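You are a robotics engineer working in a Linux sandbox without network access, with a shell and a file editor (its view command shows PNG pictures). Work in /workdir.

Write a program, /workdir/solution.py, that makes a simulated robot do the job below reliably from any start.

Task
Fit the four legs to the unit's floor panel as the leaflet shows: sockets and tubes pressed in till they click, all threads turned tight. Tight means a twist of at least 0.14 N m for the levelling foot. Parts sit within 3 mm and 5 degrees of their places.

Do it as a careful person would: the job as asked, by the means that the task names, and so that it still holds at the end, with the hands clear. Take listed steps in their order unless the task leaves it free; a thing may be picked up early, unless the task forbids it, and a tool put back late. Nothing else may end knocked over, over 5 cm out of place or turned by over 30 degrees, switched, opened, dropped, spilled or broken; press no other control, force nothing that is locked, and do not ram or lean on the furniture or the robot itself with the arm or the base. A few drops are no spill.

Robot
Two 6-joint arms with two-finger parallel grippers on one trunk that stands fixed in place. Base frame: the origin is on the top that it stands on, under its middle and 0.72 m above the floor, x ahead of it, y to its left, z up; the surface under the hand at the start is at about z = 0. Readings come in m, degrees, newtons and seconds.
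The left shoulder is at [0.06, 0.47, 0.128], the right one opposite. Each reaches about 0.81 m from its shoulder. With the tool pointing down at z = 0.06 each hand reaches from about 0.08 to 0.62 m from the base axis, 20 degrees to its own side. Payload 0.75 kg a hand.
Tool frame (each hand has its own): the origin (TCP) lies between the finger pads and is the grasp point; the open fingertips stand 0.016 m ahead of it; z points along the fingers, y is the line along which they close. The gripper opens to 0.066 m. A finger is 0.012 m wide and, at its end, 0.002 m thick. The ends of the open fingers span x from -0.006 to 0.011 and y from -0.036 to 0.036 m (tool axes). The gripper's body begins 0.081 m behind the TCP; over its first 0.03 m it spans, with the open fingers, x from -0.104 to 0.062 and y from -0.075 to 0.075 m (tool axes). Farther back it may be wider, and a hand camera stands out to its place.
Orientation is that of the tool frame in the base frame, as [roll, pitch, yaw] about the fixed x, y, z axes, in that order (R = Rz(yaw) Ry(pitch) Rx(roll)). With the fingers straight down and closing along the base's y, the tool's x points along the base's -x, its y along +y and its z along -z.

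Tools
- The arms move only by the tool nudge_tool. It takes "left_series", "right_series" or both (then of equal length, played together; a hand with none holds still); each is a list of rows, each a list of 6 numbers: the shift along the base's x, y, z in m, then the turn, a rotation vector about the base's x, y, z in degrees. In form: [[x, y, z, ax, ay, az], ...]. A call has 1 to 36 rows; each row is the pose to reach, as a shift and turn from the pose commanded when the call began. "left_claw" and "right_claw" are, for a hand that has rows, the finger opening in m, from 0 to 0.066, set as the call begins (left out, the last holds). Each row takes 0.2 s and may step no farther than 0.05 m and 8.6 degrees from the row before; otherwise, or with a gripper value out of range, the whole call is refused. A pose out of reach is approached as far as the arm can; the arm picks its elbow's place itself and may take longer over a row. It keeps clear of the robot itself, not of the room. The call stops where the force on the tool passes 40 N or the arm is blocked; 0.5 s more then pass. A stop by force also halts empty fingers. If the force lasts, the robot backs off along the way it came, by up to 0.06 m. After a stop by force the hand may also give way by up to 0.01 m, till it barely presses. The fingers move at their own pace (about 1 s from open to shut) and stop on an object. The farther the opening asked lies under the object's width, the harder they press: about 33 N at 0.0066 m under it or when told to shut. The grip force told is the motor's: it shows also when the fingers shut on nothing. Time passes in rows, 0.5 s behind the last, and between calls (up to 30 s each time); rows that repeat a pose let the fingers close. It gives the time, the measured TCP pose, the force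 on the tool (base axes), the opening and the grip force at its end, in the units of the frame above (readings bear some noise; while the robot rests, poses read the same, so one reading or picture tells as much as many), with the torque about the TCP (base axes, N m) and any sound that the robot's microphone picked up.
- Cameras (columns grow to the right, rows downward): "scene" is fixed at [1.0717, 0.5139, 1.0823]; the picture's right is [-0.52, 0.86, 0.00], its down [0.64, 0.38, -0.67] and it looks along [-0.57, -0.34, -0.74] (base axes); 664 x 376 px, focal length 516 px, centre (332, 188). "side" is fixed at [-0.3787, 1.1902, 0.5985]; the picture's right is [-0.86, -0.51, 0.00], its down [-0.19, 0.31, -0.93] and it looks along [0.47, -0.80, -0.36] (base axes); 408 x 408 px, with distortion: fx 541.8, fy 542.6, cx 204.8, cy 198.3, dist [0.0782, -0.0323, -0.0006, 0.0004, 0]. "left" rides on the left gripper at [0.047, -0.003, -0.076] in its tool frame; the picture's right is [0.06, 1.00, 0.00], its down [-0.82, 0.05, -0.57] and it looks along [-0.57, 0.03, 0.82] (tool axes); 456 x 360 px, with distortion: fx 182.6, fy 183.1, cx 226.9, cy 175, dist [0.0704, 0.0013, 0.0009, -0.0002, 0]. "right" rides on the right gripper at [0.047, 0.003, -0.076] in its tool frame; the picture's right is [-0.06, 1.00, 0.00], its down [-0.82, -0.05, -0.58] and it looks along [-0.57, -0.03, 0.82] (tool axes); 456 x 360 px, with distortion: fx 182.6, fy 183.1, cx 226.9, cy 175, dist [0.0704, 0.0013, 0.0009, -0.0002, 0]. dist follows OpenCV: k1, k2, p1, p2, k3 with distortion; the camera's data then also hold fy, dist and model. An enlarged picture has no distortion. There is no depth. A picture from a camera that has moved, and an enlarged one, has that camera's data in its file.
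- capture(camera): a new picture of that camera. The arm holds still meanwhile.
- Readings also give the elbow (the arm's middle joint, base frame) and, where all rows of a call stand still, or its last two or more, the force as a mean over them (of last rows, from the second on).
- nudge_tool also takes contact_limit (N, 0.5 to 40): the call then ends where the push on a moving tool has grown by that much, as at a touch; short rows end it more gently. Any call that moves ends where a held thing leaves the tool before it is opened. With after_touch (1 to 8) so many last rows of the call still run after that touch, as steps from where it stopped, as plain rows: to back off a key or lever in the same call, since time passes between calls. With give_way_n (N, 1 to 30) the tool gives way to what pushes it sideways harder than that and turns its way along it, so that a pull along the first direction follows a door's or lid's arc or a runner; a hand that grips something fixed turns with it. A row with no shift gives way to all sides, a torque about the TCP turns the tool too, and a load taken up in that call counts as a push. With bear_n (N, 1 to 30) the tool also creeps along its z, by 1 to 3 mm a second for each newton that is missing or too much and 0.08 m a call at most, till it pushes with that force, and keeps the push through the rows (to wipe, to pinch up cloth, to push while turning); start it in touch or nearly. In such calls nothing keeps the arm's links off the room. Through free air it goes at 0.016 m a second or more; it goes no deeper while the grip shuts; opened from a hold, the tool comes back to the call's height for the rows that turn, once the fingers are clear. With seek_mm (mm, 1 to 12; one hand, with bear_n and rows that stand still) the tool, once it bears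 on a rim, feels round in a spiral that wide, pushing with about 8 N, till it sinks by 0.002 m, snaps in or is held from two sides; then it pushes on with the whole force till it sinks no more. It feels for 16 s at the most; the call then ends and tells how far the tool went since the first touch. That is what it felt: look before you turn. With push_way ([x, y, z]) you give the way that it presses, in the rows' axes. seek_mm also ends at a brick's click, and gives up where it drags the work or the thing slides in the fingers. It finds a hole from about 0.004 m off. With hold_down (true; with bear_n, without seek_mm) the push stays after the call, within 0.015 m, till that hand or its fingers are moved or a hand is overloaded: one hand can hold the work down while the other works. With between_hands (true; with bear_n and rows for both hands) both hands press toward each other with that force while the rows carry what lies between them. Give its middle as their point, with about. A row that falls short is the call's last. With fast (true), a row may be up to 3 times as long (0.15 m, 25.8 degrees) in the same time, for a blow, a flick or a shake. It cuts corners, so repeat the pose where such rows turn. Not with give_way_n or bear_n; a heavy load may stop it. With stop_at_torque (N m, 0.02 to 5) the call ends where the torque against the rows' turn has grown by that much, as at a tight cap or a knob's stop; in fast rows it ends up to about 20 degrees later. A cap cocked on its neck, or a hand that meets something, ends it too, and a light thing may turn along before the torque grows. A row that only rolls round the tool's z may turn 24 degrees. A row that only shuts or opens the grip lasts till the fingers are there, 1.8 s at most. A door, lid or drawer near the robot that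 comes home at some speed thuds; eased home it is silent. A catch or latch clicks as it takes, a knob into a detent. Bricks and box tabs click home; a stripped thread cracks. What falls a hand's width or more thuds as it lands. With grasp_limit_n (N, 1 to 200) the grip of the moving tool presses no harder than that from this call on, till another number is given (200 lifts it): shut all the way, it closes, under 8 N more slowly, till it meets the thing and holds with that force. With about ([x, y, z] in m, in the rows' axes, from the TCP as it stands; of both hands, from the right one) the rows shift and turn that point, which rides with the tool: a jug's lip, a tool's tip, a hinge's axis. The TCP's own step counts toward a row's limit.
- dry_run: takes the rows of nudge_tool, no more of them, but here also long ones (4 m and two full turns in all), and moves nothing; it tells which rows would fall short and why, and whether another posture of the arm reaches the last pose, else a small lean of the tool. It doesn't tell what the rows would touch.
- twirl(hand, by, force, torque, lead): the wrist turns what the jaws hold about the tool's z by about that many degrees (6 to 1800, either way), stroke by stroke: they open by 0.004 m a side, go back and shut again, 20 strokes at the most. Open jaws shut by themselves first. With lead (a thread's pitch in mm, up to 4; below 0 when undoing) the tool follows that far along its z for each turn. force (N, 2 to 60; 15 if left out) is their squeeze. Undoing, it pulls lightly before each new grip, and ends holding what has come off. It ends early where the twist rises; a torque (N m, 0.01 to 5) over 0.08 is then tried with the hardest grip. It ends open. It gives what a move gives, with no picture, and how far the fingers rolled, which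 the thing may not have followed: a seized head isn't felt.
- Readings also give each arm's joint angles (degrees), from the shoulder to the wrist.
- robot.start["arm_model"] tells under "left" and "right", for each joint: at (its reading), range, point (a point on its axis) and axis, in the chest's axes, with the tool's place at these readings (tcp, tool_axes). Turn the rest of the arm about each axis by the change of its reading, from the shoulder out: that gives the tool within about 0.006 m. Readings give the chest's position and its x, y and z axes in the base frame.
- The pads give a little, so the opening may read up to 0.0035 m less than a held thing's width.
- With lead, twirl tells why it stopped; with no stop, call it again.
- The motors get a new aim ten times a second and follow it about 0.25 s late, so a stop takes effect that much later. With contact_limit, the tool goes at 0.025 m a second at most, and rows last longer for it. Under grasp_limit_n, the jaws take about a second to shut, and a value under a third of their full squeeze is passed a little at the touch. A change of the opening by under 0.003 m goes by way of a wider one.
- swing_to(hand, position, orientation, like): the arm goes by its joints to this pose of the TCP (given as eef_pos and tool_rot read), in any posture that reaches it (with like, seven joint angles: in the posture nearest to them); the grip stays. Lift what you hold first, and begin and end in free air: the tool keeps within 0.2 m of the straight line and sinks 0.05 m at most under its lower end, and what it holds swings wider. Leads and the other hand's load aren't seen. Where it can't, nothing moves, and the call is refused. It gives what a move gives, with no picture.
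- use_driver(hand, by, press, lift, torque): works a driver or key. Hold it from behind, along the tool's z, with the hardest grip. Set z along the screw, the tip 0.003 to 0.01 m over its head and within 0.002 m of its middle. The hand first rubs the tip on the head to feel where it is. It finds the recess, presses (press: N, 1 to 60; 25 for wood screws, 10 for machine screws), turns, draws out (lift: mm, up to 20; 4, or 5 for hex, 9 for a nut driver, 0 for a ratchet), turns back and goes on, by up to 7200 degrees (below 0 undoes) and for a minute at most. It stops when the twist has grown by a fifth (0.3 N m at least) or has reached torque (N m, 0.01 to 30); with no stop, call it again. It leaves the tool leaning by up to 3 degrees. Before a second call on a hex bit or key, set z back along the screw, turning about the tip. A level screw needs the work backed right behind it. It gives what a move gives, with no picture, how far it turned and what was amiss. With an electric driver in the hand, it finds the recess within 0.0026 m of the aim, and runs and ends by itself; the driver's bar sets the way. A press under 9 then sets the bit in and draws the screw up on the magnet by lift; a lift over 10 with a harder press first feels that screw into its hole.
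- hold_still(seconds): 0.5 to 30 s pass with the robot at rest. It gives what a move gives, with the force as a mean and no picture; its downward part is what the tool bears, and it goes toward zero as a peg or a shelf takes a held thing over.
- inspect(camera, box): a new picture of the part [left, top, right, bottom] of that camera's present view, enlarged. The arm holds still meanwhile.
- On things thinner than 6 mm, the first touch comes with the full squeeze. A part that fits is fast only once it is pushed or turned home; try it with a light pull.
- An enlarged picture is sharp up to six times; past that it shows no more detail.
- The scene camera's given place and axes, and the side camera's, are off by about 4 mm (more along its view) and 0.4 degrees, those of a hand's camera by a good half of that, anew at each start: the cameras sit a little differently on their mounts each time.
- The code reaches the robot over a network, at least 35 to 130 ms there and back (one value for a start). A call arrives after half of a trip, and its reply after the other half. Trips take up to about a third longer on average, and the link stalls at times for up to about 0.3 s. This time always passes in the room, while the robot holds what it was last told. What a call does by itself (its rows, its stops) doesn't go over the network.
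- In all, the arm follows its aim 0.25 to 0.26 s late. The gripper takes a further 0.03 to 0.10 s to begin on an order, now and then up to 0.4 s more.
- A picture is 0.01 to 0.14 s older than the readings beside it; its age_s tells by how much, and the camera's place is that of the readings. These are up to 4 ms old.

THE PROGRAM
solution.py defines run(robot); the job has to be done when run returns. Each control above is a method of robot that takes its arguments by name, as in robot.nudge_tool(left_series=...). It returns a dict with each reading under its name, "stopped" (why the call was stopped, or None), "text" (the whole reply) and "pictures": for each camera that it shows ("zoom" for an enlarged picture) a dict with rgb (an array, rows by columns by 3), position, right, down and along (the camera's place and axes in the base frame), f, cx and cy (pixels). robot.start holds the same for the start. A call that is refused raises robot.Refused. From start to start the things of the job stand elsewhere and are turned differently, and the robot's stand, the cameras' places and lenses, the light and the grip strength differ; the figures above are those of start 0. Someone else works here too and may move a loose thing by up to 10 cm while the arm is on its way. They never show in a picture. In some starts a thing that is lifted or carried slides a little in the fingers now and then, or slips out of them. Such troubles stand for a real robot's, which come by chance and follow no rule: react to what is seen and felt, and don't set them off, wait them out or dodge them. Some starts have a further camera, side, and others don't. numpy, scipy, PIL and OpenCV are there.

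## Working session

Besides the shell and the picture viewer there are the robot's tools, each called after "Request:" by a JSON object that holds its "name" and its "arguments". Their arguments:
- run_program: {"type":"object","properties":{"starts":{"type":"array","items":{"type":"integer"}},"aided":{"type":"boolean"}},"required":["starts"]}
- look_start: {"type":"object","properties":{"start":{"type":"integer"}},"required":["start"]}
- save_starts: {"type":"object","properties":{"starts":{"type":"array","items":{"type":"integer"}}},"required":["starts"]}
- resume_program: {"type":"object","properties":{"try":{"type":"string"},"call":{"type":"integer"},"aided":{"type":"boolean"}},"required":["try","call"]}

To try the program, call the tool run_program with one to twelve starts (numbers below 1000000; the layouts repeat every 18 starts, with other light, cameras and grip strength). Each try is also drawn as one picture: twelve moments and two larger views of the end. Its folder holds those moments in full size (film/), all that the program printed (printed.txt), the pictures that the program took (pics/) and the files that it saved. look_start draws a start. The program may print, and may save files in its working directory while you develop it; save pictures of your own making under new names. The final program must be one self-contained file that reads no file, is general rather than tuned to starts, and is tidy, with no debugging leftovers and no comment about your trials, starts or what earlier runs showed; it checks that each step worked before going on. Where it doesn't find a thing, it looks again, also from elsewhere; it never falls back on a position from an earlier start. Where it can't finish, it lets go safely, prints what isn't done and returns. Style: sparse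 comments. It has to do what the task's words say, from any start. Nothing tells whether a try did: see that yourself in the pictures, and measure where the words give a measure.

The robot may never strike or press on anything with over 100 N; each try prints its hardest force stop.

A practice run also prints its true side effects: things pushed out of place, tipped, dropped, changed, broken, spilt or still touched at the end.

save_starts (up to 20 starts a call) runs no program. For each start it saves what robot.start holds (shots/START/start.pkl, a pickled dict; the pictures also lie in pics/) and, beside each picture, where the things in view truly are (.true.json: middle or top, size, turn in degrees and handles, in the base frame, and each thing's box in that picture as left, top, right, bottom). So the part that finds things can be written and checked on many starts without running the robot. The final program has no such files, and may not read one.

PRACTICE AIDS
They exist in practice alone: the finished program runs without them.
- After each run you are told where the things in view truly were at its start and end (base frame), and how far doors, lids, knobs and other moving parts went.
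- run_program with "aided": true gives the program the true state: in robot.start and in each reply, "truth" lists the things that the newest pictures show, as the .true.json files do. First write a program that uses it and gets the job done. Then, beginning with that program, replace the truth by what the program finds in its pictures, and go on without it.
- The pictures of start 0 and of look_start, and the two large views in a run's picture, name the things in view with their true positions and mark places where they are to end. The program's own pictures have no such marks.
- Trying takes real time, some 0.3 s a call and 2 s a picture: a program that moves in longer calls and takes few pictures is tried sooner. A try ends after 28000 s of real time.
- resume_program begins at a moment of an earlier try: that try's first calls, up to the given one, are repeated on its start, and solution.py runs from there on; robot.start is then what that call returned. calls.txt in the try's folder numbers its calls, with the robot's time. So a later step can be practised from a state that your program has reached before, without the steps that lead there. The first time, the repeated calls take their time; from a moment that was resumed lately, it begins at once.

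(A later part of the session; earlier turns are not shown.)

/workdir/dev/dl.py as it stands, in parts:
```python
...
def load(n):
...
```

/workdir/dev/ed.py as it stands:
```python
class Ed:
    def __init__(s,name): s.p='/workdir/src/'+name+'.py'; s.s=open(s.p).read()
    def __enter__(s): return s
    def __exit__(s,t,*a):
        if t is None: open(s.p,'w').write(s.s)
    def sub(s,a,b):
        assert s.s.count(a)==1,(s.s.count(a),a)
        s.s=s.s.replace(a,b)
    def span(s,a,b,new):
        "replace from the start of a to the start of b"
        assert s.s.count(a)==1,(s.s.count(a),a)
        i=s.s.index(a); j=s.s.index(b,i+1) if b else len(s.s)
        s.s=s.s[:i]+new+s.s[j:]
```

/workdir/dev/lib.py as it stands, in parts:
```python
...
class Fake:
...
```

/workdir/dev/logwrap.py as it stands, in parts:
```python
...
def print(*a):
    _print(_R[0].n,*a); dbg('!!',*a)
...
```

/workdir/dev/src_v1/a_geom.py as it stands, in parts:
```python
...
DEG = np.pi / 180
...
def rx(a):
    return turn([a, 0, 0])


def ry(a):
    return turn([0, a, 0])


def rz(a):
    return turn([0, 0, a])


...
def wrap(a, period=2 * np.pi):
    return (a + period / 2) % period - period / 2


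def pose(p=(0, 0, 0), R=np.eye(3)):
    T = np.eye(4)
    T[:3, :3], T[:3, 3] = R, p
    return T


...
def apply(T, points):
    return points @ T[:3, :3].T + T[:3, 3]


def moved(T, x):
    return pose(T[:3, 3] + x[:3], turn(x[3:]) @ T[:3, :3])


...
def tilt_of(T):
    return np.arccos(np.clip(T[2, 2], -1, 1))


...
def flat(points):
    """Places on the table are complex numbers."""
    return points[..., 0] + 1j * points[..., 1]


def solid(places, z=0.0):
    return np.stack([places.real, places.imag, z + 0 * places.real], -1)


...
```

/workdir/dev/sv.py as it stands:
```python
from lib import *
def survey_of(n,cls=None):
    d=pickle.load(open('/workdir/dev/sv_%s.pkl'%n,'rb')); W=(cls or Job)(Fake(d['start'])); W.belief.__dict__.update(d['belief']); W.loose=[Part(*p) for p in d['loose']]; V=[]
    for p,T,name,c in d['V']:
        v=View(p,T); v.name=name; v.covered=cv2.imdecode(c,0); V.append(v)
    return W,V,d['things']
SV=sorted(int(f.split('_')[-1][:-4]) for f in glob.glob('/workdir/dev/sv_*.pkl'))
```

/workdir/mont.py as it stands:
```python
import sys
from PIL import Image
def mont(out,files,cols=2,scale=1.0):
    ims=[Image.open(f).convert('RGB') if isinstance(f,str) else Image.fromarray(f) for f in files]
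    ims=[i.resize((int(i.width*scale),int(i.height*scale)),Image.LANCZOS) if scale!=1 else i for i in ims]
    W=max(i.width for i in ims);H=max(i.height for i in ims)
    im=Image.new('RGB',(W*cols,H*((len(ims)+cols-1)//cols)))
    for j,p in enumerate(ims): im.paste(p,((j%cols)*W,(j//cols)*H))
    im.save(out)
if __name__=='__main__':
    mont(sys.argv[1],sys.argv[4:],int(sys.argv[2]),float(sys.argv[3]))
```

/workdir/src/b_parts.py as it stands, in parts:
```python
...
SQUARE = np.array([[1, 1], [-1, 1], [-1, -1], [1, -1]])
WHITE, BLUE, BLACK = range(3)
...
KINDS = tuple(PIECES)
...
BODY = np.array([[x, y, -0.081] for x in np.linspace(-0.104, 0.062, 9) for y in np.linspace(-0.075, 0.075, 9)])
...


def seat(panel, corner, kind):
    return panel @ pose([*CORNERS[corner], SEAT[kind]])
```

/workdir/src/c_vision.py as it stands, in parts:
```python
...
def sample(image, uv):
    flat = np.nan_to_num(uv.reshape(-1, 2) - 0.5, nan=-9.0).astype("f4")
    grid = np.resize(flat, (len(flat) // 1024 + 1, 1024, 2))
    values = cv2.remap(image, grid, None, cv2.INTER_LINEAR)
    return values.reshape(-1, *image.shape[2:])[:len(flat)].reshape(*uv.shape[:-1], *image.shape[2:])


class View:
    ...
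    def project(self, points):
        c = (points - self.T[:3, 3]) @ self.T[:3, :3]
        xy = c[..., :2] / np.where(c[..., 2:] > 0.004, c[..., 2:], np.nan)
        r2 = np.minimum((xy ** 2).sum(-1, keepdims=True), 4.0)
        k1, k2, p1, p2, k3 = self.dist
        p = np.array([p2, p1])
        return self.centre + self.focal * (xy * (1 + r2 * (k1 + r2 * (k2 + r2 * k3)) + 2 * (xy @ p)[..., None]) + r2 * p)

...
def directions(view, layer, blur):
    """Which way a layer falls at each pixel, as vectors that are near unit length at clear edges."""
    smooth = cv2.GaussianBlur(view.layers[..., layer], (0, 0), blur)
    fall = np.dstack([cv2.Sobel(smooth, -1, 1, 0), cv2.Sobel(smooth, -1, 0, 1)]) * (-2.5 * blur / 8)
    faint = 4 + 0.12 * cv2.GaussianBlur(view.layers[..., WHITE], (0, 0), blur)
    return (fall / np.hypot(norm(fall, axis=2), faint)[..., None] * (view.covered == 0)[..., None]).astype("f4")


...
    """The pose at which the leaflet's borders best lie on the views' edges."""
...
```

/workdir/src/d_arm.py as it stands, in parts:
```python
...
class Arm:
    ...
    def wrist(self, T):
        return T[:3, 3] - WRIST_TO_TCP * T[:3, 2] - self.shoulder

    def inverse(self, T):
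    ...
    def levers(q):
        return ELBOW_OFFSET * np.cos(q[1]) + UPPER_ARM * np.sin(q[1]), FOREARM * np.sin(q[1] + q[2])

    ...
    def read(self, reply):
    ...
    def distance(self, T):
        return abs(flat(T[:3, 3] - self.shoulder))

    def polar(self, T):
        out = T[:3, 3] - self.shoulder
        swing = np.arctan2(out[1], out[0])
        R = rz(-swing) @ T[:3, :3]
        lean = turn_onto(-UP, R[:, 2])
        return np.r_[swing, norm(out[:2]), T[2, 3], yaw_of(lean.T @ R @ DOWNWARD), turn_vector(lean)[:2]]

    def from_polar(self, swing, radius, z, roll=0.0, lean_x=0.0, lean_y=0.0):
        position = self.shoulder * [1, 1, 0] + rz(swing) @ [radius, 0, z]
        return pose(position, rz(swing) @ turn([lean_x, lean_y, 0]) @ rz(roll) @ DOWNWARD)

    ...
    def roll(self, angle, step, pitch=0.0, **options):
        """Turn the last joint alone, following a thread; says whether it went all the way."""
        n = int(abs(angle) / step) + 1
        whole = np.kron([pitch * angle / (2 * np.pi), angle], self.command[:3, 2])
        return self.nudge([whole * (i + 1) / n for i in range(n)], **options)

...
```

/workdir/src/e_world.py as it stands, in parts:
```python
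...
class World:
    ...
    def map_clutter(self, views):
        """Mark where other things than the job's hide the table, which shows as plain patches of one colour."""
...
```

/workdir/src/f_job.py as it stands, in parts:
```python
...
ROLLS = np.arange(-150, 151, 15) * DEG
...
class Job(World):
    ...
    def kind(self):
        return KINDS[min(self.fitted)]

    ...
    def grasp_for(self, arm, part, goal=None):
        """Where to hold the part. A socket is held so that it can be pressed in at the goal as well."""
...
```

```bash
cd /workdir/dev && python3 - <<'EOF'
from ed import Ed
with Ed('c_vision') as e:
    e.span('def leaflet_in','','''def leaflet_in(views):
    """The pose at which the leaflet's borders best lie on the views' edges."""
    corners = np.c_[(SQUARE + [1, 0]) * LEAFLET_HALF, np.zeros(4)] @ ry(-LEAFLET_SLOPE).T
    borders = np.linspace(corners, np.roll(corners, -1, 0), 12, axis=1)[:, 1:-1]
    rng = np.random.default_rng(0)
    X = rng.uniform([0.35, -0.3, -0.35], [0.7, 0.3, 0.35], (4000, 3))
    for blur in (8, 6, 4, 2.5, 1.5):
        points = solid(flat(X)[:, None, None] + np.exp(1j * X[:, 2, None, None]) * flat(borders), borders[..., 2])
        score = 0
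        for view in views:
            uv = view.project(points)
            fall = flat(sample(directions(view, WHITE, blur), uv)) * np.exp(-1j * np.angle(np.gradient(flat(uv), axis=2)))
            score += np.nansum(np.maximum(fall.imag, 0) ** 3, (1, 2))
        best = X[np.argsort(-score)[:20]]
        X = np.repeat(best, 25, 0) + rng.normal(size=(500, 3)) * blur * [0.002, 0.002, 0.008]
    return pose([*best[0, :2], 0], rz(best[0, 2]))


''')
with Ed('b_parts') as e:
    e.sub('LEAFLET_HALF, LEAFLET_DEPTH, LEAFLET_SLOPE = 0.225, 0.172, 50 * DEG','LEAFLET_HALF, LEAFLET_SLOPE = np.array([0.117, 0.225]), 50 * DEG')
    e.span('def off_leaflet','def seat(','''def off_leaflet(leaflet, points):
    x, y, z = apply(inv(leaflet), points).T
    return np.maximum(z * np.cos(LEAFLET_SLOPE) - x * np.sin(LEAFLET_SLOPE), np.abs(y) - LEAFLET_HALF[1])


''')
with Ed('e_world') as e:
    e.sub('''        self.leaflet = leaflet_in(self.clutter)
''','''        self.leaflet = leaflet_in(views)
''')
EOF
cat > q7.py <<'EOF'
from sv import *
class J(Job):
    def handiest(s,arm,options,force=0):
        o=min(options,key=lambda o:o[0]); s.cost=o[0]; return o[1][0],o[2]
for n in SV:
    W,V,th=survey_of(n,J); W.map_clutter(V); out=[]
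    t=min([t for t in th if 'leaflet' in t['name']],key=lambda t:abs(t['centre'][1]))
    yaw=wrap(t['yaw']*DEG,np.pi/2); L=pose([*t['centre'][:2],0],rz(yaw))@pose([-.086,0,0])
    allp=W.loose
    for p in allp:
        W.loose=[q for q in allp if KINDS.index(q.kind)>=KINDS.index(p.kind)]
        arm=min(W.arms.values(),key=lambda a:a.distance(p.T)); g=W.grasp_for(arm,p)
        room=off_leaflet(L,apply(g,BODY)).min()
        if room<.02 or W.cost>1: out.append('%s r%.2f roll%.0f lean%.0f c%.1f room%.0f'%(p.kind[0],arm.distance(p.T),arm.polar(g)[3]/DEG,180-tilt_of(g)/DEG,W.cost,room*1e3))
    for c in range(4):
        S=seat(W.panel,c,'socket'); arm=min(W.arms.values(),key=lambda a:a.distance(S)); sw,r,z=arm.polar(S)[:3]
        rr=[off_leaflet(L,apply(arm.from_polar(sw,r,z+.035,ro),BODY)).min() for ro in ROLLS]
        if min(rr)<.02: out.append('corner %.0f..%.0f'%(min(rr)*1e3,max(rr)*1e3))
    print(n%18,out)
EOF
python3 q7.py
```

```text
Traceback (most recent call last):
  File "/workdir/dev/q7.py", line 12, in <module>
    arm=min(W.arms.values(),key=lambda a:a.distance(p.T)); g=W.grasp_for(arm,p)
                                                             ~~~~~~~~~~~^^^^^^^
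  File "<string>", line 1069, in grasp_for
  File "<string>", line 952, in awkwardness
  File "<string>", line 952, in <genexpr>
  File "<string>", line 891, in crowding
TypeError: off_leaflet() missing 1 required positional argument: 'points'
```

```bash
cd /workdir/dev && python3 - <<'EOF'
from ed import Ed
with Ed('e_world') as e:
    e.sub('off_leaflet(apply(inv(self.leaflet), points)).min()','off_leaflet(self.leaflet, points).min()')
EOF
python3 q7.py
```

```text
2 ['f r0.44 roll90 lean10 c1.8 room269']
4 ['s r0.62 roll30 lean10 c2.1 room44', 's r0.47 roll75 lean10 c2.3 room282']
6 ['f r0.43 roll0 lean0 c0.4 room15', 's r0.35 roll60 lean0 c1.1 room183', 's r0.16 roll0 lean0 c1.8 room210']
8 ['s r0.43 roll45 lean0 c1.1 room22']
9 []
10 ['s r0.48 roll-30 lean0 c1.7 room32', 's r0.51 roll120 lean0 c0.6 room15', 't r0.34 roll15 lean0 c1.6 room104', 's r0.46 roll75 lean10 c1.9 room278', 'f r0.21 roll30 lean0 c1.7 room170']
12 ['t r0.54 roll-0 lean0 c0.2 room19']
15 ['t r0.56 roll-75 lean0 c1.7 room40', 'f r0.37 roll15 lean10 c1.7 room347', 't r0.50 roll-105 lean0 c0.6 room18']
4 ['s r0.47 roll75 lean0 c2.1 room304', 's r0.61 roll0 lean6 c1.4 room34']
8 ['s r0.43 roll45 lean0 c2.0 room25', 't r0.17 roll45 lean0 c1.6 room273']
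1 ['s r0.13 roll0 lean0 c1.4 room238']
5 []
7 ['t r0.55 roll-150 lean0 c1.4 room9']
11 ['f r0.49 roll135 lean0 c0.8 room20']
13 []
14 ['f r0.49 roll-0 lean0 c0.0 room18', 't r0.16 roll-0 lean0 c1.6 room237']
16 ['t r0.54 roll-135 lean0 c1.4 room9']
0 []
```

```bash
cd /workdir/runs && sed -n 1,60p 015_start8006/dbg.txt | cut -c1-200; grep -n "held fit" 015_start3007/dbg.txt | cut -c1-160; grep '!!' 015_start3007/dbg.txt; cd ../dev; python3 - <<'EOF'
from dl import *
L=load('/workdir/runs/015_start8006')
for i in range(56,82):
    nm,k,r=L[i]
    h='left' if 'left_series' in k else 'right'
    print(i,nm,len(k.get(h+'_series',[])),r.get('time'),r.get(h+'_eef_pos'),r.get(h+'_finger_gap'),r.get(h+'_finger_force'),r.get('stopped'),[l for l in r.get('text','').split('\n') if l.startswith('heard')])
EOF
```

```text
0    panel? scene False 158 0.39 2.9 [-9.9  15.05 11.6   0.32 -0.32 -7.28]
0    panel? left False 111 0.65 4.2 [ -3.83   4.51 -13.65   0.26  -5.52  -4.12]
0    panel? side False 172 0.43 4.3 [55.04  8.15  0.28  0.44  0.62 -6.66]
0    panel? scene False 158 0.39 2.9 [-9.9  15.05 11.6   0.32 -0.32 -7.28]
0    panel? left False 111 0.65 4.2 [ -3.83   4.51 -13.65   0.26  -5.52  -4.12]
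0    panel? side False 172 0.43 4.3 [55.04  8.15  0.28  0.44  0.62 -6.66]
0    panel? scene False 151 0.37 1.0 [-2.05 -4.53  4.23  0.26 -0.19  0.52]
0    panel? left False 122 0.39 2.4 [ 13.01 -15.57  -6.16  -0.85  -2.6    4.08]
0    panel? scene False 153 0.38 1.6 [-4.8  -3.4  -6.69  0.14  0.09 -0.32]
0    panel? left False 122 0.39 3.3 [  3.59 -26.34  -6.15  -0.89  -2.61   3.05]
0    panel? scene False 86 0.21 3.0 [34.91 21.29  2.1  -0.45 -0.04 -1.39]
0    panel? right False 87 0.25 2.6 [-5.97 11.71  8.28 -2.96  0.29  1.74]
0    panel? side False 98 0.24 3.0 [-36.03  49.69  13.22   1.03   0.12   2.63]
0    panel? scene False 86 0.21 3.0 [34.91 21.29  2.1  -0.45 -0.04 -1.39]
0    panel? right False 87 0.25 2.6 [-5.97 11.71  8.28 -2.96  0.29  1.74]
0    panel? side False 98 0.24 3.0 [-36.03  49.69  13.22   1.03   0.12   2.63]
39    panel? right True 311 0.98 3.9 [ 2.44 -6.68 -3.29 -0.23  0.01 -0.15]
57 survey [('s', 0.388, -0.316), ('f', 0.348, 0.284), ('t', 0.468, 0.224), ('f', 0.532, -0.336), ('t', 0.264, 0.216), ('s', 0.156, 0.264), ('s', 0.44, -0.404), ('f', 0.104, -0.292), ('f', 0.384, 0.408
57 CK socket [0.12 0.35] left 2 left t=102 wall=164
59    option 0 cost 0.51 polar [-61.56   0.42   0.04   0.97   0.     0.  ]
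63    table fit [-1.16 -1.12  0.17 -0.22 -0.14 24.01] 237 1.00
65    gripped 0.0418 [-0.35 -0.48 -0.02] 32.4
66    option 0 cost 0.03 polar [-61.33   0.42   0.04  36.53  -0.22   0.02]
68    held fit [-2.88  1.04 33.51] [ 7.96 -3.08] [ 5.19 -1.22  1.45 -1.45 -8.22 11.52] 39 0.31 0.0414
68    held fit [-7.68  0.58 39.72] [22.13 -1.33] [  9.34  -3.68  -4.76  -9.18 -20.65   4.77] 87 0.53 0.0414
68 !! Setback: the socket can't be made out in the left hand
69    option 0 cost 0.03 polar [-61.33   0.42   0.04  36.53  -0.22   0.02]
70 !! Setback: the left arm was stopped: stopped in row 9 (left hand): the held thing left the tool; the commanded pose is now the measured one
73 CK socket [0.16 0.26] left 2 left t=142 wall=208
74    option 0 cost 0.00 polar [-61.54   0.42   0.04   1.24   0.     0.  ]
78    table fit [-0.47 -0.02  0.04 -0.3  -0.14 11.17] 256 1.00
80    gripped 0.0407 [-1.04  0.77 -0.89] 33.1
81    option 0 cost 0.04 polar [-61.63   0.42   0.04 -40.29   0.2    0.52]
83    held fit [ 2.54 -0.32 40.68] [-3.4   0.04] [ 0.05  1.91 -6.54  3.9  -0.52 -1.13] 152 1.00 0.0405
85    settle [ 0.34  1.38 -0.47]
86    near [-0.5  -0.67  0.65 -0.22  0.09 -0.15]
87    lower 5 [-0.25 -0.51  5.73 -0.15  0.02  0.08] [-1.3, 1.9, 7.8] 0.0405 []
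88    lower 14 [-0.25 -0.28  3.5  -0.24 -0.08  0.04] [-2.3, -0.1, 18.6] 0.0405 []
89    lower 20 [-0.5  -0.55 -0.68 -0.16  0.04  0.02] [0.0, -1.7, 22.8] 0.0405 ['heard: snap']
90    lower 14 [-0.46 -0.62 -0.66 -0.15  0.04  0.02] [-2.3, 1.9, 17.2] 0.0405 []
94    on leg True [-0.02 -0.13  0.13 -0.01 -0.04 -0.14] 258 0.99
94 CK socket [ 0.44 -0.4 ] right 3 right t=173 wall=261
96    option 0 cost 0.26 polar [53.08  0.37  0.04 21.42  0.    0.  ]
100    table fit [-0.41 -0.29 -0.54 -0.45  0.46 17.58] 233 1.00
102    gripped 0.0411 [ 0.37 -1.82  0.22] 32.7
103    option 0 cost 0.00 polar [53.14  0.37  0.04  3.63 -0.46 -0.66]
105    held fit [ 0.66  0.35 35.78] [-0.48  0.03] [-0.41  0.   -0.57 -0.17 -0.52  0.27] 131 0.99 0.0411
107    settle [-0.95 -1.23  0.54]
108    settle [-0.74 -1.11  1.04]
109    near [-0.05  0.33  0.48  0.14 -0.01  0.03]
110    lower 5 [-0.29 -0.5   5.54  0.24 -0.18 -0.21] [0.2, 1.3, 8.0] 0.0411 []
111    lower 14 [-0.07 -0.04  0.5   0.04  0.04 -0.25] [-0.9, -0.6, 13.4] 0.0411 []
112    lower 20 [ 0.11  0.19 -0.99  0.2  -0.17 -0.31] [1.4, 2.7, 20.3] 0.0411 ['heard: snap']
113    lower 14 [ 0.14  0.31 -1.15  0.19 -0.12 -0.32] [-3.3, -4.6, 15.6] 0.0411 []
117    on leg True [ 0.31  0.46 -0.86 -0.5   0.32 -0.03] 229 1.00
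117 CK socket [ 0.39 -0.32] right 0 right t=212 wall=324
118    option 0 cost 0.00 polar [38.94  0.49  0.04 -9.18  0.    0.  ]
122    table fit [ 0.99  0.64 -0.17 -0.6   0.43  7.48] 233 1.00
124    gripped 0.0407 [-0.3  -0.49  1.15] 32.8
125    option 0 cost 0.16 polar [ 38.8    0.49   0.04 -76.97  -0.66  -0.6 ]
7:68    held fit [-8.98  0.58 39.97] [ 7.18 -1.77] [ 8.76 -7.01 -4.8  -3.46 -6.75 -0.23] 42 0.33 0.0406
8:68    held fit [-14.68  -0.78  41.24] [26.59  0.45] [ 12.13 -11.81  -6.04 -18.96 -20.34   1.27] 115 0.74 0.0406
14:76    held fit [-14.63  -0.62  41.03] [26.36  0.24] [0.14 0.08 0.21 0.33 0.06 4.76] 155 0.99 0.0405
25:95    held fit [ 0.51 -0.44 34.75] [ 0.31 -0.3 ] [-0.2   0.45 -0.19  0.16 -0.31  0.3 ] 147 1.00 0.0415
36:115    held fit [ 1.23  0.62 35.6 ] [ 0.15 -0.25] [-0.72  0.6  -0.68  0.12  0.16 -0.04] 153 1.00 0.0406
48:135    held fit [ 2.09  0.04 35.2 ] [2.3  1.21] [ 0.6   0.37  0.14  0.58 -2.46  0.09] 140 0.99 0.0418
59:155    held fit [ 2.2  -0.5  47.59] [0.18 0.01] [-0.44 -0.25 -0.14 -0.12 -0.13  0.2 ] 109 0.87 0.0331
72:176    held fit [ 3.16 -0.61 47.2 ] [-0.11  0.09] [-0.73  0.15  0.03  0.06 -0.26  1.  ] 116 0.91 0.0334
83:196    held fit [ 1.04  0.5  48.18] [-0.29  0.02] [-0.18  0.65 -0.06  0.02  0.23  0.12] 103 0.93 0.0331
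94:215    held fit [ 2.53  0.32 49.03] [-0.19  0.08] [-1.45 -0.81 -0.55 -0.05  0.48  0.24] 99 0.88 0.0331
105:235    held fit [ 2.62 -0.69 34.93] [-0.16  0.55] [-0.55 -0.42 -0.14 -0.63  0.31  0.39] 229 0.93 0.0531
132:314    held fit [ 1.01  0.57 35.57] [ 0.27 -0.54] [-0.27  0.62 -0.26  0.54  0.01  0.99] 216 0.99 0.0528
161:395    held fit [ 2.56 -0.76 34.3 ] [-0.47  0.98] [-0.27 -0.72 -0.34 -0.69  0.27  0.51] 185 0.76 0.0529
189:475    held fit [ 1.73  0.15 35.41] [-0.08 -0.11] [-0.13 -0.23 -0.47  0.2   0.07 -0.34] 210 0.94 0.0534
73 !! Setback: a socket does not go into its place
555 !! [3, 3, 3, 3]
56 nudge_tool 17 101.9 [0.064, -0.271, 0.2811] 0.066 0.0 None []
57 capture 0 None None None None None []
58 nudge_tool 19 119.6 [0.2805, -0.4748, 0.2622] 0.066 0.1 None []
59 dry_run 30 None None None None None []
60 nudge_tool 16 123.7 [0.1193, 0.3448, 0.1631] 0.066 0.1 None []
61 capture 0 None None None None None []
62 nudge_tool 7 126.3 [0.1234, 0.3502, 0.0704] 0.066 0.1 None []
63 inspect 0 None None None None None []
64 nudge_tool 7 128.7 [0.1232, 0.345, 0.0361] 0.066 0.0 None []
65 nudge_tool 1 130.4 [0.1237, 0.3446, 0.0367] 0.0418 32.4 None []
66 dry_run 18 None None None None None []
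67 nudge_tool 18 134.7 [0.2982, 0.0805, 0.0682] 0.0414 31.9 None []
68 capture 0 None None None None None []
69 dry_run 9 None None None None None []
70 nudge_tool 9 137.7 [0.2982, 0.0803, 0.0678] 0.0 25.2 stopped in row 9 (left hand): the held thing left the tool; the commanded pose is now the measured one []
71 nudge_tool 1 139.3 [0.2983, 0.08, 0.0678] 0.066 0.1 None []
72 nudge_tool 5 140.9 [0.2974, 0.0821, 0.0871] 0.066 0.0 None []
73 swing_to 0 141.7 [0.2804, -0.4745, 0.2625] 0.066 0.0 None []
74 dry_run 25 None None None None None []
75 nudge_tool 13 145.2 [0.1588, 0.2591, 0.1607] 0.066 0.1 None []
76 capture 0 None None None None None []
77 nudge_tool 7 147.8 [0.1588, 0.2606, 0.0703] 0.066 0.1 None []
78 inspect 0 None None None None None []
79 nudge_tool 7 150.3 [0.1582, 0.2584, 0.035] 0.066 0.1 None []
80 nudge_tool 1 152.0 [0.1582, 0.2582, 0.0351] 0.0407 33.1 None []
81 dry_run 15 None None None None None []
```

```bash
cd /workdir/runs && n=$(grep -n '!!' 015_start4001/dbg.txt | head -1 | cut -d: -f1); sed -n "$((n-16)),$((n+95))p" 015_start4001/dbg.txt | cut -c1-170
```

```text
463    stroke 9 False [-0.26 -0.09  0.62] [-0.34 -0.    0.5 ] [4.5, -4.3, 3.6] 0.03 0.0533 [' the torque grew by ']
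471    press 18 [-0.68 -0.7   0.83] [6.4, -6.7, 19.0] 0.0055 []
472    press 28 [-0.64 -1.57  0.37] [9.9, -9.5, 31.5] 0.0055 []
473    press 14 [-0.64 -1.2   0.86] [2.1, -0.4, 14.3] 0.0055 []
474    press 0 [-0.57 -1.22  1.57] [2.0, -2.1, 0.7] 0.0055 []
477    on leg True [-0.66  0.58  1.07  0.47 -0.1   0.1 ] 246 0.69
477 CK foot [ 0.46 -0.2 ] right 3 right t=850 wall=1387
479    option 0 cost 0.00 polar [34.02  0.48  0.03  0.    0.    0.  ]
483    table fit [-0.32  0.52  0.41 -0.28  0.31  2.76] 322 0.87
485    gripped 0.0533 [0.42 0.58 2.1 ] 33.1
486    option 0 cost 0.24 polar [ 47.91   0.55   0.13 -92.84  -0.44   0.07]
488    held fit [ 3.12  0.19 36.24] [-0.33  0.49] [-0.17  0.43 -0.14 -0.46  0.3  -0.25] 173 0.75 0.0533
488    panel? right True 331 0.95 4.5 [-1.76 -4.38 -2.07 -0.33 -0.15  0.12]
490    near [-0.19  0.85  1.01  0.12 -0.09 -0.16]
491    lower 1 [ 1.08  1.08 17.4   0.44 -0.24 -0.25] [11.4, 13.6, 4.0] 0.0533 []
492    lower 4 [-0.9  -1.3  20.23  0.02  0.02 -0.03] [-10.0, -11.4, -3.8] 0.0533 []
493 !! Setback: a foot does not go into its place
494    option 0 cost 0.24 polar [ 47.85   0.55   0.13 -92.53  -0.35  -0.47]
496    held fit [ 3.49  0.42 35.55] [-0.51  0.76] [-0.1   0.44  0.69 -0.07  0.31 -0.66] 185 0.80 0.0533
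498    near [-0.09  0.57  1.05  0.11  0.1  -0.19]
499    lower 1 [-0.77 -0.89 17.85 -0.16  0.07 -0.  ] [-2.7, -3.1, -1.9] 0.0533 []
500    lower 4 [-1.82  0.25 18.44  0.18  0.28 -0.01] [1.1, 1.7, 0.5] 0.0533 []
501 !! Setback: a foot does not go into its place
502    option 0 cost 0.23 polar [ 47.78   0.55   0.13 -91.38  -0.53  -0.74]
504    held fit [ 3.47  0.32 35.45] [-0.51  0.91] [-0.05 -0.09  0.1  -0.11  0.11 -0.28] 175 0.75 0.0533
504    panel? right False 165 0.50 2.3 [ 2.47  3.18  1.34  0.07  0.04 -0.45]
509    panel? right False 6 0.02 1.9 [-2.22  0.76  0.28  0.06  0.11  0.03]
509    panel? right False 6 0.02 2.6 [-3.05  0.25  0.24  0.02  0.19  0.03]
509 !! Setback: the panel is not where it was
510    option 0 cost 0.23 polar [ 47.81   0.55   0.13 -91.65  -0.54  -0.9 ]
512    held fit [ 3.34  0.43 35.5 ] [-0.37  0.79] [ 0.16 -0.01 -0.05 -0.01 -0.19 -0.03] 172 0.74 0.0533
512    panel? right False 34 0.10 2.6 [ 4.5   3.37  0.25  0.06 -0.14 -0.38]
517 !! Setback: the panel is not where it was
518    option 0 cost 0.23 polar [ 47.78   0.55   0.13 -91.52  -0.39  -0.78]
520    held fit [ 3.56  0.21 35.22] [-0.6   1.09] [-0.31 -0.02  0.28 -0.06  0.38  0.31] 180 0.78 0.0533
522    near [-0.35  0.31 -0.02 -0.14  0.17 -0.17]
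523    lower 1 [-0.34  0.64 17.86  0.28 -0.17 -0.2 ] [9.8, 12.6, 5.5] 0.0533 []
524    lower 4 [-1.44 -0.58 12.12 -0.39  0.53 -0.2 ] [-8.2, -9.0, 0.6] 0.0533 []
532    on leg True [-0.5  -0.17 12.2  -0.13 -0.2   0.02] 242 0.80
533    settle [ 1.59  0.92 -2.57]
534    settle [ 1.23  1.21 -0.16]
535    settle [ 0.15  0.2  -3.01]
536    settle [0.54 0.51 2.19]
540    stroke 180 True [0.33 0.03 2.61] [-1.4  -0.33  2.  ] [3.0, 4.4, 1.1] 0.06 0.054 []
544    on leg True [-0.15 -0.18 10.95 -0.11 -0.07  0.17] 246 0.82
545    settle [ 1.12  0.67 -0.41]
546    settle [1.01 0.99 2.75]
550    stroke 180 True [ 0.01  0.79 -2.6 ] [-0.8  -0.53 -3.54] [-1.0, -2.1, -0.1] 0.07 0.0538 []
554    on leg True [ 0.18  0.01  9.19 -0.23 -0.06  0.02] 227 0.81
555    settle [1.08 0.31 0.7 ]
556    settle [ 0.39  0.65 -2.04]
557    settle [0.02 0.21 2.19]
561    stroke 180 True [ 0.33 -0.25  1.82] [-2.15 -0.24  0.8 ] [-3.2, -5.4, -1.1] 0.07 0.0538 []
565    on leg True [-0.1  -0.06  7.77 -0.25 -0.2   0.09] 243 0.84
569    stroke 180 True [ 0.22 -0.21  0.26] [-0.91  0.02 -0.69] [-2.3, -2.4, -0.1] 0.14 0.0538 []
573    on leg True [-0.16 -0.27  6.13 -0.2  -0.36 -0.06] 230 0.77
574    settle [0.   1.13 0.94]
575    settle [ 0.19  1.28 -0.98]
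579    stroke 180 True [-0.08  0.51  1.25] [-0.22  0.4   0.05] [1.4, 0.8, -0.2] 0.1 0.0538 []
583    on leg True [-0.28 -0.31  4.54 -0.12 -0.31  0.04] 219 0.76
584    settle [-0.29  1.26  0.15]
585    settle [ 0.77  1.18 -0.04]
589    stroke 180 True [ 0.38 -0.09 -0.57] [-0.86  0.51 -1.95] [-0.8, -1.5, 0.2] 0.1 0.0538 []
593    on leg True [-0.25 -0.37  2.92 -0.1  -0.4   0.08] 231 0.80
597    stroke 180 True [-0.2   0.22  0.68] [-0.64  0.25 -0.43] [2.6, 2.7, 1.5] 0.07 0.0538 []
601    on leg True [-0.77  0.16  1.62 -0.29 -0.52 -0.02] 234 0.79
605    stroke 180 True [-0.1  -0.46  1.8 ] [-0.99  0.54  0.68] [3.0, 3.5, 0.3] 0.13 0.0538 []
609    on leg True [-1.39 -0.    0.37 -0.09 -0.92  0.1 ] 226 0.76
610    settle [-0.87 -0.72  2.41]
614    stroke 64 False [ 0.15 -0.08  2.06] [-0.48 -0.8   1.64] [1.5, 2.9, 2.7] -0.35 0.0533 [' the torque grew by ']
618    on leg True [-1.53 -0.26  0.59  0.03 -0.63  0.08] 283 0.80
619    settle [1.3  0.27 0.01]
623    stroke 9 False [ 0.29 -0.85 -0.73] [ 0.14 -0.47 -0.88] [-1.9, -1.0, 0.0] 0.07 0.0533 [': the torque grew by']
631    press 18 [ 0.06 -0.52  0.15] [7.0, 7.3, 16.2] 0.0065 []
632    press 28 [ 0.31 -0.9   0.17] [5.7, 6.0, 24.4] 0.0065 []
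633    press 14 [ 0.46 -0.8   0.36] [-4.5, -6.5, 5.2] 0.0065 []
634    press 0 [ 0.57 -1.26  0.17] [9.0, 10.6, 5.0] 0.0062 []
637    on leg True [-1.52  0.1   0.71 -0.02 -0.29 -0.04] 268 0.79
638 !! [3, 3, 3, 3]
638 END wall=1738
```

```bash
cd /workdir/runs && n=$(grep -n 'CK foot' 015_start2006/dbg.txt | tail -1 | cut -d: -f1); sed -n "$((n)),$((n+50))p" 015_start2006/dbg.txt | cut -c1-170; echo ...; tail -22 015_start2006/dbg.txt | cut -c1-170
```

```text
478 CK foot [ 0.25 -0.14] right 3 right t=886 wall=1396
479    option 0 cost 0.00 polar [59.48  0.38  0.03 -0.    0.    0.  ]
483    table fit [-0.35  0.75 -0.02 -0.42  0.07  0.27] 326 0.87
485    gripped 0.0534 [-0.59 -1.29  0.11] 32.9
486    option 0 cost 3.25 polar [  53.64    0.57    0.13 -130.69   -0.33   -2.61]
488    held fit [ 0.73  0.44 33.77] [-1.37 -0.74] [ 0.39  0.28  0.33  1.2  -0.59 -0.58] 181 0.82 0.0534
490    settle [ 0.77 -0.84  0.14]
491    settle [ 0.76  0.13 -2.92]
492    settle [1.02 0.62 2.11]
493    settle [-0.19 -0.46  4.88]
494    near [ 0.6   0.68  0.29 -0.09  0.06  0.01]
495    lower 1 [ 0.14  0.44 14.64  4.52 -3.29  0.01] [-2.2, -2.5, -4.3] 0.0534 []
505    on leg True [-0.27 -0.99 12.14  0.58 -0.22 -0.03] 280 0.92
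509    stroke 59 True [-0.14 -0.42  3.38] [ 0.25 -3.02  3.92] [1.7, 2.3, 1.9] 0.12 0.0538 []
513    on leg True [ 0.24 -2.01 11.79  1.38  0.06 -0.02] 286 0.95
514    settle [ 0.5   0.66 -3.14]
515    settle [-0.22 -0.61  2.38]
516    settle [-0.36 -0.84  2.87]
517    settle [ 0.17  0.49 -6.85]
521    stroke 59 True [-0.45  0.74  2.28] [ 0.   -2.16  1.31] [8.5, 11.2, 6.3] 0.08 0.0538 []
525    on leg True [ 0.19 -2.37 12.13  1.67  0.12 -0.  ] 279 0.95
526    settle [-1.03 -0.66  0.85]
527    settle [-0.04  0.8   6.12]
528    settle [ 0.14 -0.22 -3.16]
532    stroke 60 True [-0.51 -1.67 -3.52] [-2.2  -2.27 -4.44] [9.4, 13.1, 5.0] 0.16 0.0514 []
536    on leg True [ 0.13 -2.79 11.58  1.91  0.01 -0.03] 274 0.92
540    stroke 59 True [-0.41 -0.85  1.71] [-1.08 -2.38  0.82] [7.3, 10.0, 5.0] 0.09 0.0538 []
544    on leg True [ 0.09 -3.07 11.36  2.08 -0.1   0.01] 278 0.96
548    stroke 60 True [-0.45 -0.84  1.47] [-1.56 -1.87  1.52] [7.0, 8.3, 5.4] 0.09 0.0536 []
552    on leg True [-0.04 -2.97 10.57  2.26 -0.16  0.2 ] 277 0.91
553    settle [-0.54 -0.97  1.37]
554    settle [-0.26 -0.15  2.11]
558    stroke 60 True [-0.01  0.26  3.91] [-0.14 -1.11  3.22] [6.7, 7.9, 3.0] 0.11 0.0533 []
562    on leg True [ 0.   -3.15 10.23  2.06 -0.16 -0.04] 284 0.94
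563    settle [-0.12  0.47 -2.09]
564    settle [-0.22 -1.97  4.45]
565    settle [-0.62  0.97 -2.61]
569    stroke 59 True [ 0.27 -0.78  1.47] [-1.21 -0.41  0.98] [3.8, 5.3, 1.2] 0.07 0.0538 []
573    on leg True [ 0.21 -2.45  9.6   1.56  0.02  0.07] 272 0.92
574    settle [-0.81 -0.07  5.47]
575    settle [-0.91 -0.7   3.74]
576    settle [-0.4   0.02  2.9 ]
580    stroke 59 True [-0.32 -0.26  1.57] [-0.52 -1.36  1.3 ] [8.2, 11.3, 6.6] 0.09 0.0534 []
584    on leg True [ 0.41 -2.48  9.33  1.62  0.18  0.05] 275 0.93
588    stroke 59 True [-0.35 -1.2  -3.17] [-2.48 -1.19 -3.96] [-9.3, -11.0, -2.0] 0.1 0.0518 []
592    on leg True [-0.49 -2.48  8.76  1.56 -0.43  0.03] 261 0.93
593    settle [ 0.39 -1.49  2.02]
594    settle [-1.2  -1.35  1.93]
595    settle [ 0.05 -0.96  3.02]
596    settle [-0.88 -0.18 -2.87]
600    stroke 59 True [0.61 0.66 2.41] [-0.82 -0.46  2.04] [3.1, 2.5, -0.8] 0.07 0.0541 []
...
727    on leg True [-7.61  2.01  0.84 -0.55 -0.35  0.06] 123 0.42
727 !! Setback: a foot is not on its leg
732    on leg True [-5.02  1.57  6.2  -1.71 -1.28 -0.  ] 159 0.51
733    settle [-1.1   1.06 -1.75]
734    settle [0.95 0.69 0.21]
735    settle [-0.7   1.33 -1.  ]
736    settle [-1.12 -1.86 -0.55]
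740    stroke 86 False [-0.89 -0.09  1.59] [ 0.11 -0.39  1.4 ] [-5.9, -8.9, -0.1] -0.31 0.0533 [' the torque grew by ']
744    on leg True [-4.23  0.39 10.17 -2.14  0.59  0.07] 174 0.47
745    settle [-0.6   1.85  0.7 ]
746    settle [0.66 1.57 3.35]
747    settle [0.73 1.2  0.75]
751    stroke 6 False [-1.25  0.69 -2.08] [-2.45 -0.63 -1.74] [-7.0, -9.9, 0.5] -0.27 0.0536 [' the torque grew by ']
755    on leg True [-3.8   1.17  3.25  0.31 -3.58 -0.02] 300 0.83
759    stroke 14 False [0.1  0.29 0.78] [-1.52 -0.28  1.07] [-5.1, -7.4, 0.3] -0.05 0.0531 [': the torque grew by']
767    press 18 [-0.56 -0.58  0.92] [4.0, 5.6, 14.2] 0.0064 []
768    press 28 [ 2.45 -2.68 -1.6 ] [3.0, 2.9, 20.2] 0.0066 []
769    press 14 [ 3.84 -3.05 -1.76] [5.1, 7.5, 12.4] 0.0066 []
770    press 0 [ 4.34 -2.2  -1.6 ] [7.3, 10.5, 2.5] 0.0064 []
773    on leg True [-1.17 -0.83  0.39  0.73 -0.81 -0.09] 309 0.83
774 !! [3, 3, 3, 3]
774 END wall=2144
```

```bash
cd /workdir/dev && cat > q9.py <<'EOF'
from lib import *
L=load('/workdir/runs/'+sys.argv[1]); W=World(Fake(L[0][2])); a=W.arms['right']; lo,hi=map(int,sys.argv[2:4]); cmd=None
for n,(nm,k,r) in enumerate(L):
    if nm=='swing_to' and k['hand']=='right':
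        ro,pi,ya=np.radians(k['orientation']); cmd=pose(k['position'],rz(ya)@ry(pi)@rx(ro)); a.read(r)
    if nm=='nudge_tool' and 'right_series' in k:
        rows=np.array(k['right_series'])*[1,1,1,DEG,DEG,DEG]; q0=a.q; a.read(r)
        if lo<=n<=hi and len(rows)>2:
            Q=np.array([a.inverse(moved(cmd,x)) for x in rows])
            u,f=a.levers(a.q); sag=np.array([0.39 + 3.2 * u + 0.72 * f, 0.11 + 1.53 * f])
            print(n,len(rows),'w %.3f'%norm(a.wrist(moved(cmd,rows[-1]))),'q0',q0[1:3]/DEG,'want',(Q[-1,1:3]-q0[1:3])/DEG+sag,'got',(a.q-q0)[1:3]/DEG,'lead',(Q[-2]-Q[-1])[1:3]/DEG,'t %.1f'%(r['time']-t-.2*len(rows)),'read',r['right_joint angles'][1],r['right_joint angles'][3])
        cmd=moved(cmd,rows[-1])
    t=r.get('time',t if n else 0)
EOF
python3 q9.py 015_start4001 486 560; python3 q9.py 015_start2006 486 530
```

```text
487 23 w 0.606 q0 [33.174 78.964] want [ 20.888 -63.488] got [ 21.087 -64.89 ] lead [ 0.788 -0.45 ] t 0.9 read 54.3 14.1
489 7 w 0.601 q0 [54.262 14.074] want [-5.601 12.506] got [-5.425 11.065] lead [-0.772  0.45 ] t 0.9 read 48.9 25.2
490 6 w 0.598 q0 [48.836 25.139] want [-1.116  4.578] got [-0.947  4.054] lead [-0.769  0.45 ] t 0.6 read 47.9 29.2
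491 7 w 0.594 q0 [47.889 29.193] want [-1.819  4.895] got [-1.11   3.577] lead [0. 0.] t 0.5 read 46.8 32.8
492 5 w 0.594 q0 [46.778 32.77 ] want [-0.269  1.366] got [-0.261 -0.07 ] lead [0. 0.] t 0.6 read 46.5 32.7
493 5 w 0.596 q0 [46.518 32.701] want [-0.002  0.003] got [ 0.062 -0.723] lead [0. 0.] t 0.5 read 46.6 32.0
495 8 w 0.602 q0 [46.58  31.978] want [ 2.602 -7.018] got [ 3.886 -9.109] lead [0.679 0.45 ] t 0.7 read 50.5 22.9
497 7 w 0.604 q0 [50.465 22.869] want [ 0.792 -1.435] got [ 1.969 -3.026] lead [ 0.78 -0.45] t 0.9 read 52.5 19.9
498 5 w 0.601 q0 [52.435 19.843] want [-2.791  6.104] got [-2.356  5.058] lead [-0.775  0.45 ] t 0.6 read 50.1 24.9
499 7 w 0.597 q0 [50.078 24.901] want [-2.48   6.192] got [-1.66   4.588] lead [0. 0.] t 0.5 read 48.4 29.5
500 5 w 0.597 q0 [48.418 29.488] want [-0.332  1.496] got [-0.11   0.097] lead [0. 0.] t 0.6 read 48.3 29.6
501 5 w 0.599 q0 [48.309 29.585] want [-0.002  0.006] got [ 0.204 -0.884] lead [0. 0.] t 0.6 read 48.5 28.7
503 8 w 0.605 q0 [48.513 28.701] want [  4.346 -10.997] got [  5.625 -15.251] lead [0.785 0.45 ] t 0.6 read 54.2 13.5
505 7 w 0.605 q0 [54.138 13.449] want [-10.09    4.496] got [-5.499 -5.581] lead [-0.757  0.45 ] t 0.9 read 48.7 7.9
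511 8 w 0.602 q0 [48.638  7.869] want [ 0.291 17.557] got [ 2.256 14.923] lead [0.773 0.45 ] t 2.7 read 50.9 22.8
513 8 w 0.605 q0 [50.894 22.791] want [-7.471 -3.724] got [-6.461 -6.415] lead [-0.754  0.45 ] t 1.1 read 44.5 16.4
519 8 w 0.603 q0 [44.433 16.376] want [5.626 6.818] got [5.926 6.68 ] lead [0.777 0.45 ] t 2.7 read 50.4 23.1
521 7 w 0.603 q0 [50.359 23.057] want [-0.125  0.333] got [ 0.095 -0.867] lead [-0.777  0.45 ] t 1.0 read 50.5 22.2
522 6 w 0.600 q0 [50.455 22.19 ] want [-1.668  5.39 ] got [-1.186  4.471] lead [-0.773  0.45 ] t 0.5 read 49.3 26.7
523 7 w 0.596 q0 [49.268 26.661] want [-2.483  6.175] got [-1.912  4.838] lead [0. 0.] t 0.6 read 47.4 31.5
524 5 w 0.596 q0 [47.356 31.499] want [1.548 0.857] got [ 0.628 -0.079] lead [0. 0.] t 0.5 read 48.0 31.4
525 4 w 0.597 q0 [47.984 31.42 ] want [0.    0.005] got [ 0.396 -0.749] lead [0. 0.] t 0.6 read 48.4 30.7
530 23 w 0.601 q0 [48.373 30.667] want [ 2.747 -4.961] got [ 2.111 -4.901] lead [-0.101  0.229] t 0.8 read 50.5 25.8
531 8 w 0.602 q0 [50.484 25.766] want [ 0.275 -0.539] got [ 0.524 -0.769] lead [ 0.779 -0.45 ] t 0.6 read 51.0 25.0
533 6 w 0.598 q0 [51.007 24.998] want [-2.117  4.946] got [-1.764  4.771] lead [-0.773  0.45 ] t 0.9 read 49.3 29.8
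534 7 w 0.598 q0 [49.244 29.769] want [-0.358  0.183] got [-0.205 -0.077] lead [-0.773  0.45 ] t 0.5 read 49.1 29.7
535 7 w 0.598 q0 [49.038 29.692] want [-0.199  0.34 ] got [-0.033  0.618] lead [-0.773  0.45 ] t 0.6 read 49.0 30.3
536 8 w 0.598 q0 [49.005 30.31 ] want [-0.203 -0.386] got [-0.241 -0.55 ] lead [-0.773  0.45 ] t 0.5 read 48.8 29.8
537 7 w 0.598 q0 [48.764 29.759] want [0.071 0.231] got [ 0.005 -0.065] lead [-0.773  0.45 ] t 0.6 read 48.8 29.7
539 3 w 0.598 q0 [48.707 29.785] want [-0.247  0.745] got [-0.048  0.094] lead [0. 0.] t 0.5 read 48.7 29.9
540 13 w 0.597 q0 [48.659 29.879] want [-0.384  1.289] got [-0.281  0.695] lead [ 0.014 -0.048] t 0.8 read 48.4 30.6
541 4 w 0.598 q0 [48.378 30.575] want [-0.002  0.006] got [ 0.129 -0.263] lead [0. 0.] t 0.5 read 48.5 30.3
543 9 w 0.598 q0 [48.441 30.442] want [-0.065  0.138] got [ 0.062 -0.423] lead [-0.  0.] t 0.5 read 48.5 30.0
545 6 w 0.596 q0 [48.503 30.02 ] want [-0.654  2.123] got [-0.722  2.337] lead [-0.77  0.45] t 0.9 read 47.8 32.4
546 7 w 0.596 q0 [47.781 32.357] want [ 0.066 -0.208] got [ 0.091 -0.784] lead [-0.77  0.45] t 0.6 read 47.9 31.6
547 7 w 0.596 q0 [47.872 31.573] want [-0.029  0.748] got [0.023 0.514] lead [-0.77  0.45] t 0.5 read 47.9 32.1
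549 3 w 0.595 q0 [47.741 32.857] want [-0.248  0.745] got [-0.482  0.912] lead [0. 0.] t 0.5 read 47.3 33.8
550 13 w 0.594 q0 [47.259 33.769] want [0.101 0.376] got [ 0.233 -0.214] lead [ 0.01  -0.041] t 0.6 read 47.5 33.6
551 4 w 0.595 q0 [47.492 33.555] want [0.001 0.004] got [ 0.417 -0.788] lead [0. 0.] t 0.6 read 47.9 32.8
553 9 w 0.595 q0 [47.983 32.575] want [-0.49   0.984] got [-0.218  0.607] lead [0. 0.] t 0.5 read 47.8 33.2
555 5 w 0.594 q0 [47.765 33.182] want [-1.05   1.396] got [-1.216  1.579] lead [-0.766  0.45 ] t 0.9 read 46.6 34.8
556 7 w 0.594 q0 [46.548 34.761] want [ 0.163 -0.174] got [-0.157  0.824] lead [-0.766  0.45 ] t 0.6 read 46.4 35.6
557 7 w 0.594 q0 [46.391 35.585] want [ 0.422 -1.305] got [ 0.264 -1.308] lead [0.582 0.45 ] t 0.5 read 46.7 34.3
558 7 w 0.594 q0 [46.655 34.277] want [0.174 0.102] got [-0.011  0.101] lead [-0.766  0.45 ] t 0.6 read 46.7 34.4
560 3 w 0.593 q0 [46.586 34.478] want [-0.213  0.745] got [-0.71   1.331] lead [0. 0.] t 0.6 read 45.9 35.8
487 31 w 0.602 q0 [ 14.797 109.456] want [ 34.188 -84.25 ] got [ 34.541 -84.551] lead [ 0.773 -0.45 ] t 0.9 read 49.4 24.9
489 7 w 0.602 q0 [49.339 24.905] want [ 0.748 -1.043] got [ 1.538 -1.907] lead [ 0.777 -0.45 ] t 1.1 read 50.9 23.0
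490 5 w 0.602 q0 [50.877 22.998] want [-0.692  2.031] got [-0.587  1.796] lead [-0.777  0.45 ] t 0.6 read 50.3 24.8
491 7 w 0.602 q0 [50.29  24.794] want [-0.109  0.241] got [-0.305  1.199] lead [-0.736  0.45 ] t 0.6 read 50.0 26.0
492 8 w 0.602 q0 [49.985 25.993] want [ 0.265 -1.262] got [ 0.279 -1.505] lead [0.777 0.45 ] t 0.7 read 50.3 24.5
493 7 w 0.602 q0 [50.264 24.488] want [-0.045  0.412] got [-0.552  0.513] lead [ 0.777 -0.45 ] t 0.6 read 49.7 25.0
494 6 w 0.602 q0 [49.712 25.001] want [ 0.662 -0.099] got [ 1.593 -2.197] lead [ 0.777 -0.45 ] t 0.7 read 51.3 22.8
495 7 w 0.601 q0 [51.306 22.804] want [-0.691  2.728] got [-0.526  2.887] lead [0. 0.] t 0.7 read 50.8 25.7
496 4 w 0.601 q0 [50.78  25.691] want [-0. -0.] got [-0.036  0.   ] lead [0. 0.] t 0.6 read 50.8 25.7
503 24 w 0.603 q0 [50.832 25.289] want [ 1.035 -1.748] got [ 0.561 -1.298] lead [0.057 0.038] t 1.7 read 51.4 24.0
504 4 w 0.602 q0 [51.394 23.991] want [-0.081 -0.015] got [-0.008 -0.   ] lead [ 0.403 -0.45 ] t 0.7 read 51.4 24.0
506 6 w 0.602 q0 [51.386 23.991] want [0.097 0.782] got [0.168 0.663] lead [0.781 0.45 ] t 1.1 read 51.6 24.7
508 3 w 0.602 q0 [51.552 23.977] want [-0.234  0.748] got [ 0.208 -0.577] lead [0. 0.] t 0.6 read 51.8 23.4
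509 5 w 0.602 q0 [51.76 23.4 ] want [-0.529  1.585] got [-0.582  1.196] lead [ 0.016 -0.051] t 1.5 read 51.2 24.6
510 4 w 0.602 q0 [51.178 24.596] want [ 0.003 -0.001] got [ 0.497 -1.02 ] lead [0. 0.] t 0.6 read 51.7 23.6
512 3 w 0.602 q0 [51.416 24.26 ] want [-0.234  0.336] got [ 0.267 -0.477] lead [ 0. -0.] t 0.8 read 51.7 23.8
514 5 w 0.602 q0 [51.682 23.783] want [0.208 0.445] got [0.534 0.415] lead [0.782 0.45 ] t 1.1 read 52.2 24.2
515 7 w 0.602 q0 [52.216 24.198] want [-0.336  0.023] got [-1.305  1.45 ] lead [ 0.782 -0.45 ] t 0.7 read 51.0 25.7
516 7 w 0.602 q0 [50.911 25.648] want [ 0.584 -0.529] got [ 0.655 -1.374] lead [0.781 0.45 ] t 0.6 read 51.6 24.3
517 7 w 0.602 q0 [51.566 24.274] want [0.031 0.823] got [0.356 1.198] lead [0.781 0.342] t 0.8 read 52.0 25.5
518 8 w 0.602 q0 [51.922 25.472] want [-0.331 -0.779] got [-0.279 -1.7  ] lead [ 0.781 -0.45 ] t 0.8 read 51.7 23.8
520 3 w 0.601 q0 [51.296 24.912] want [-0.236  0.748] got [-0.147  0.276] lead [0. 0.] t 0.6 read 51.2 25.2
521 5 w 0.601 q0 [51.149 25.188] want [-0.169  0.718] got [-0.567  1.2  ] lead [ 0.015 -0.048] t 1.9 read 50.6 26.4
522 4 w 0.601 q0 [50.582 26.387] want [-0.005  0.001] got [-0.615  1.189] lead [0. 0.] t 0.6 read 50.0 27.6
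524 3 w 0.601 q0 [49.862 28.681] want [ 0.715 -2.292] got [ 0.029 -1.085] lead [0. 0.] t 0.7 read 49.9 27.6
526 5 w 0.602 q0 [49.891 27.596] want [ 1.338 -2.426] got [ 0.373 -0.716] lead [ 0.78 -0.45] t 1.0 read 50.3 26.9
527 7 w 0.602 q0 [50.264 26.88 ] want [ 0.975 -1.72 ] got [ 0.785 -2.521] lead [-0.78  0.45] t 0.6 read 51.1 24.4
528 6 w 0.602 q0 [51.049 24.359] want [0.274 1.007] got [0.568 0.693] lead [0.78 0.45] t 0.7 read 51.7 25.1
529 7 w 0.602 q0 [51.617 25.052] want [-0.4    0.328] got [-1.089  1.713] lead [-0.78  0.45] t 0.7 read 50.6 26.8
```

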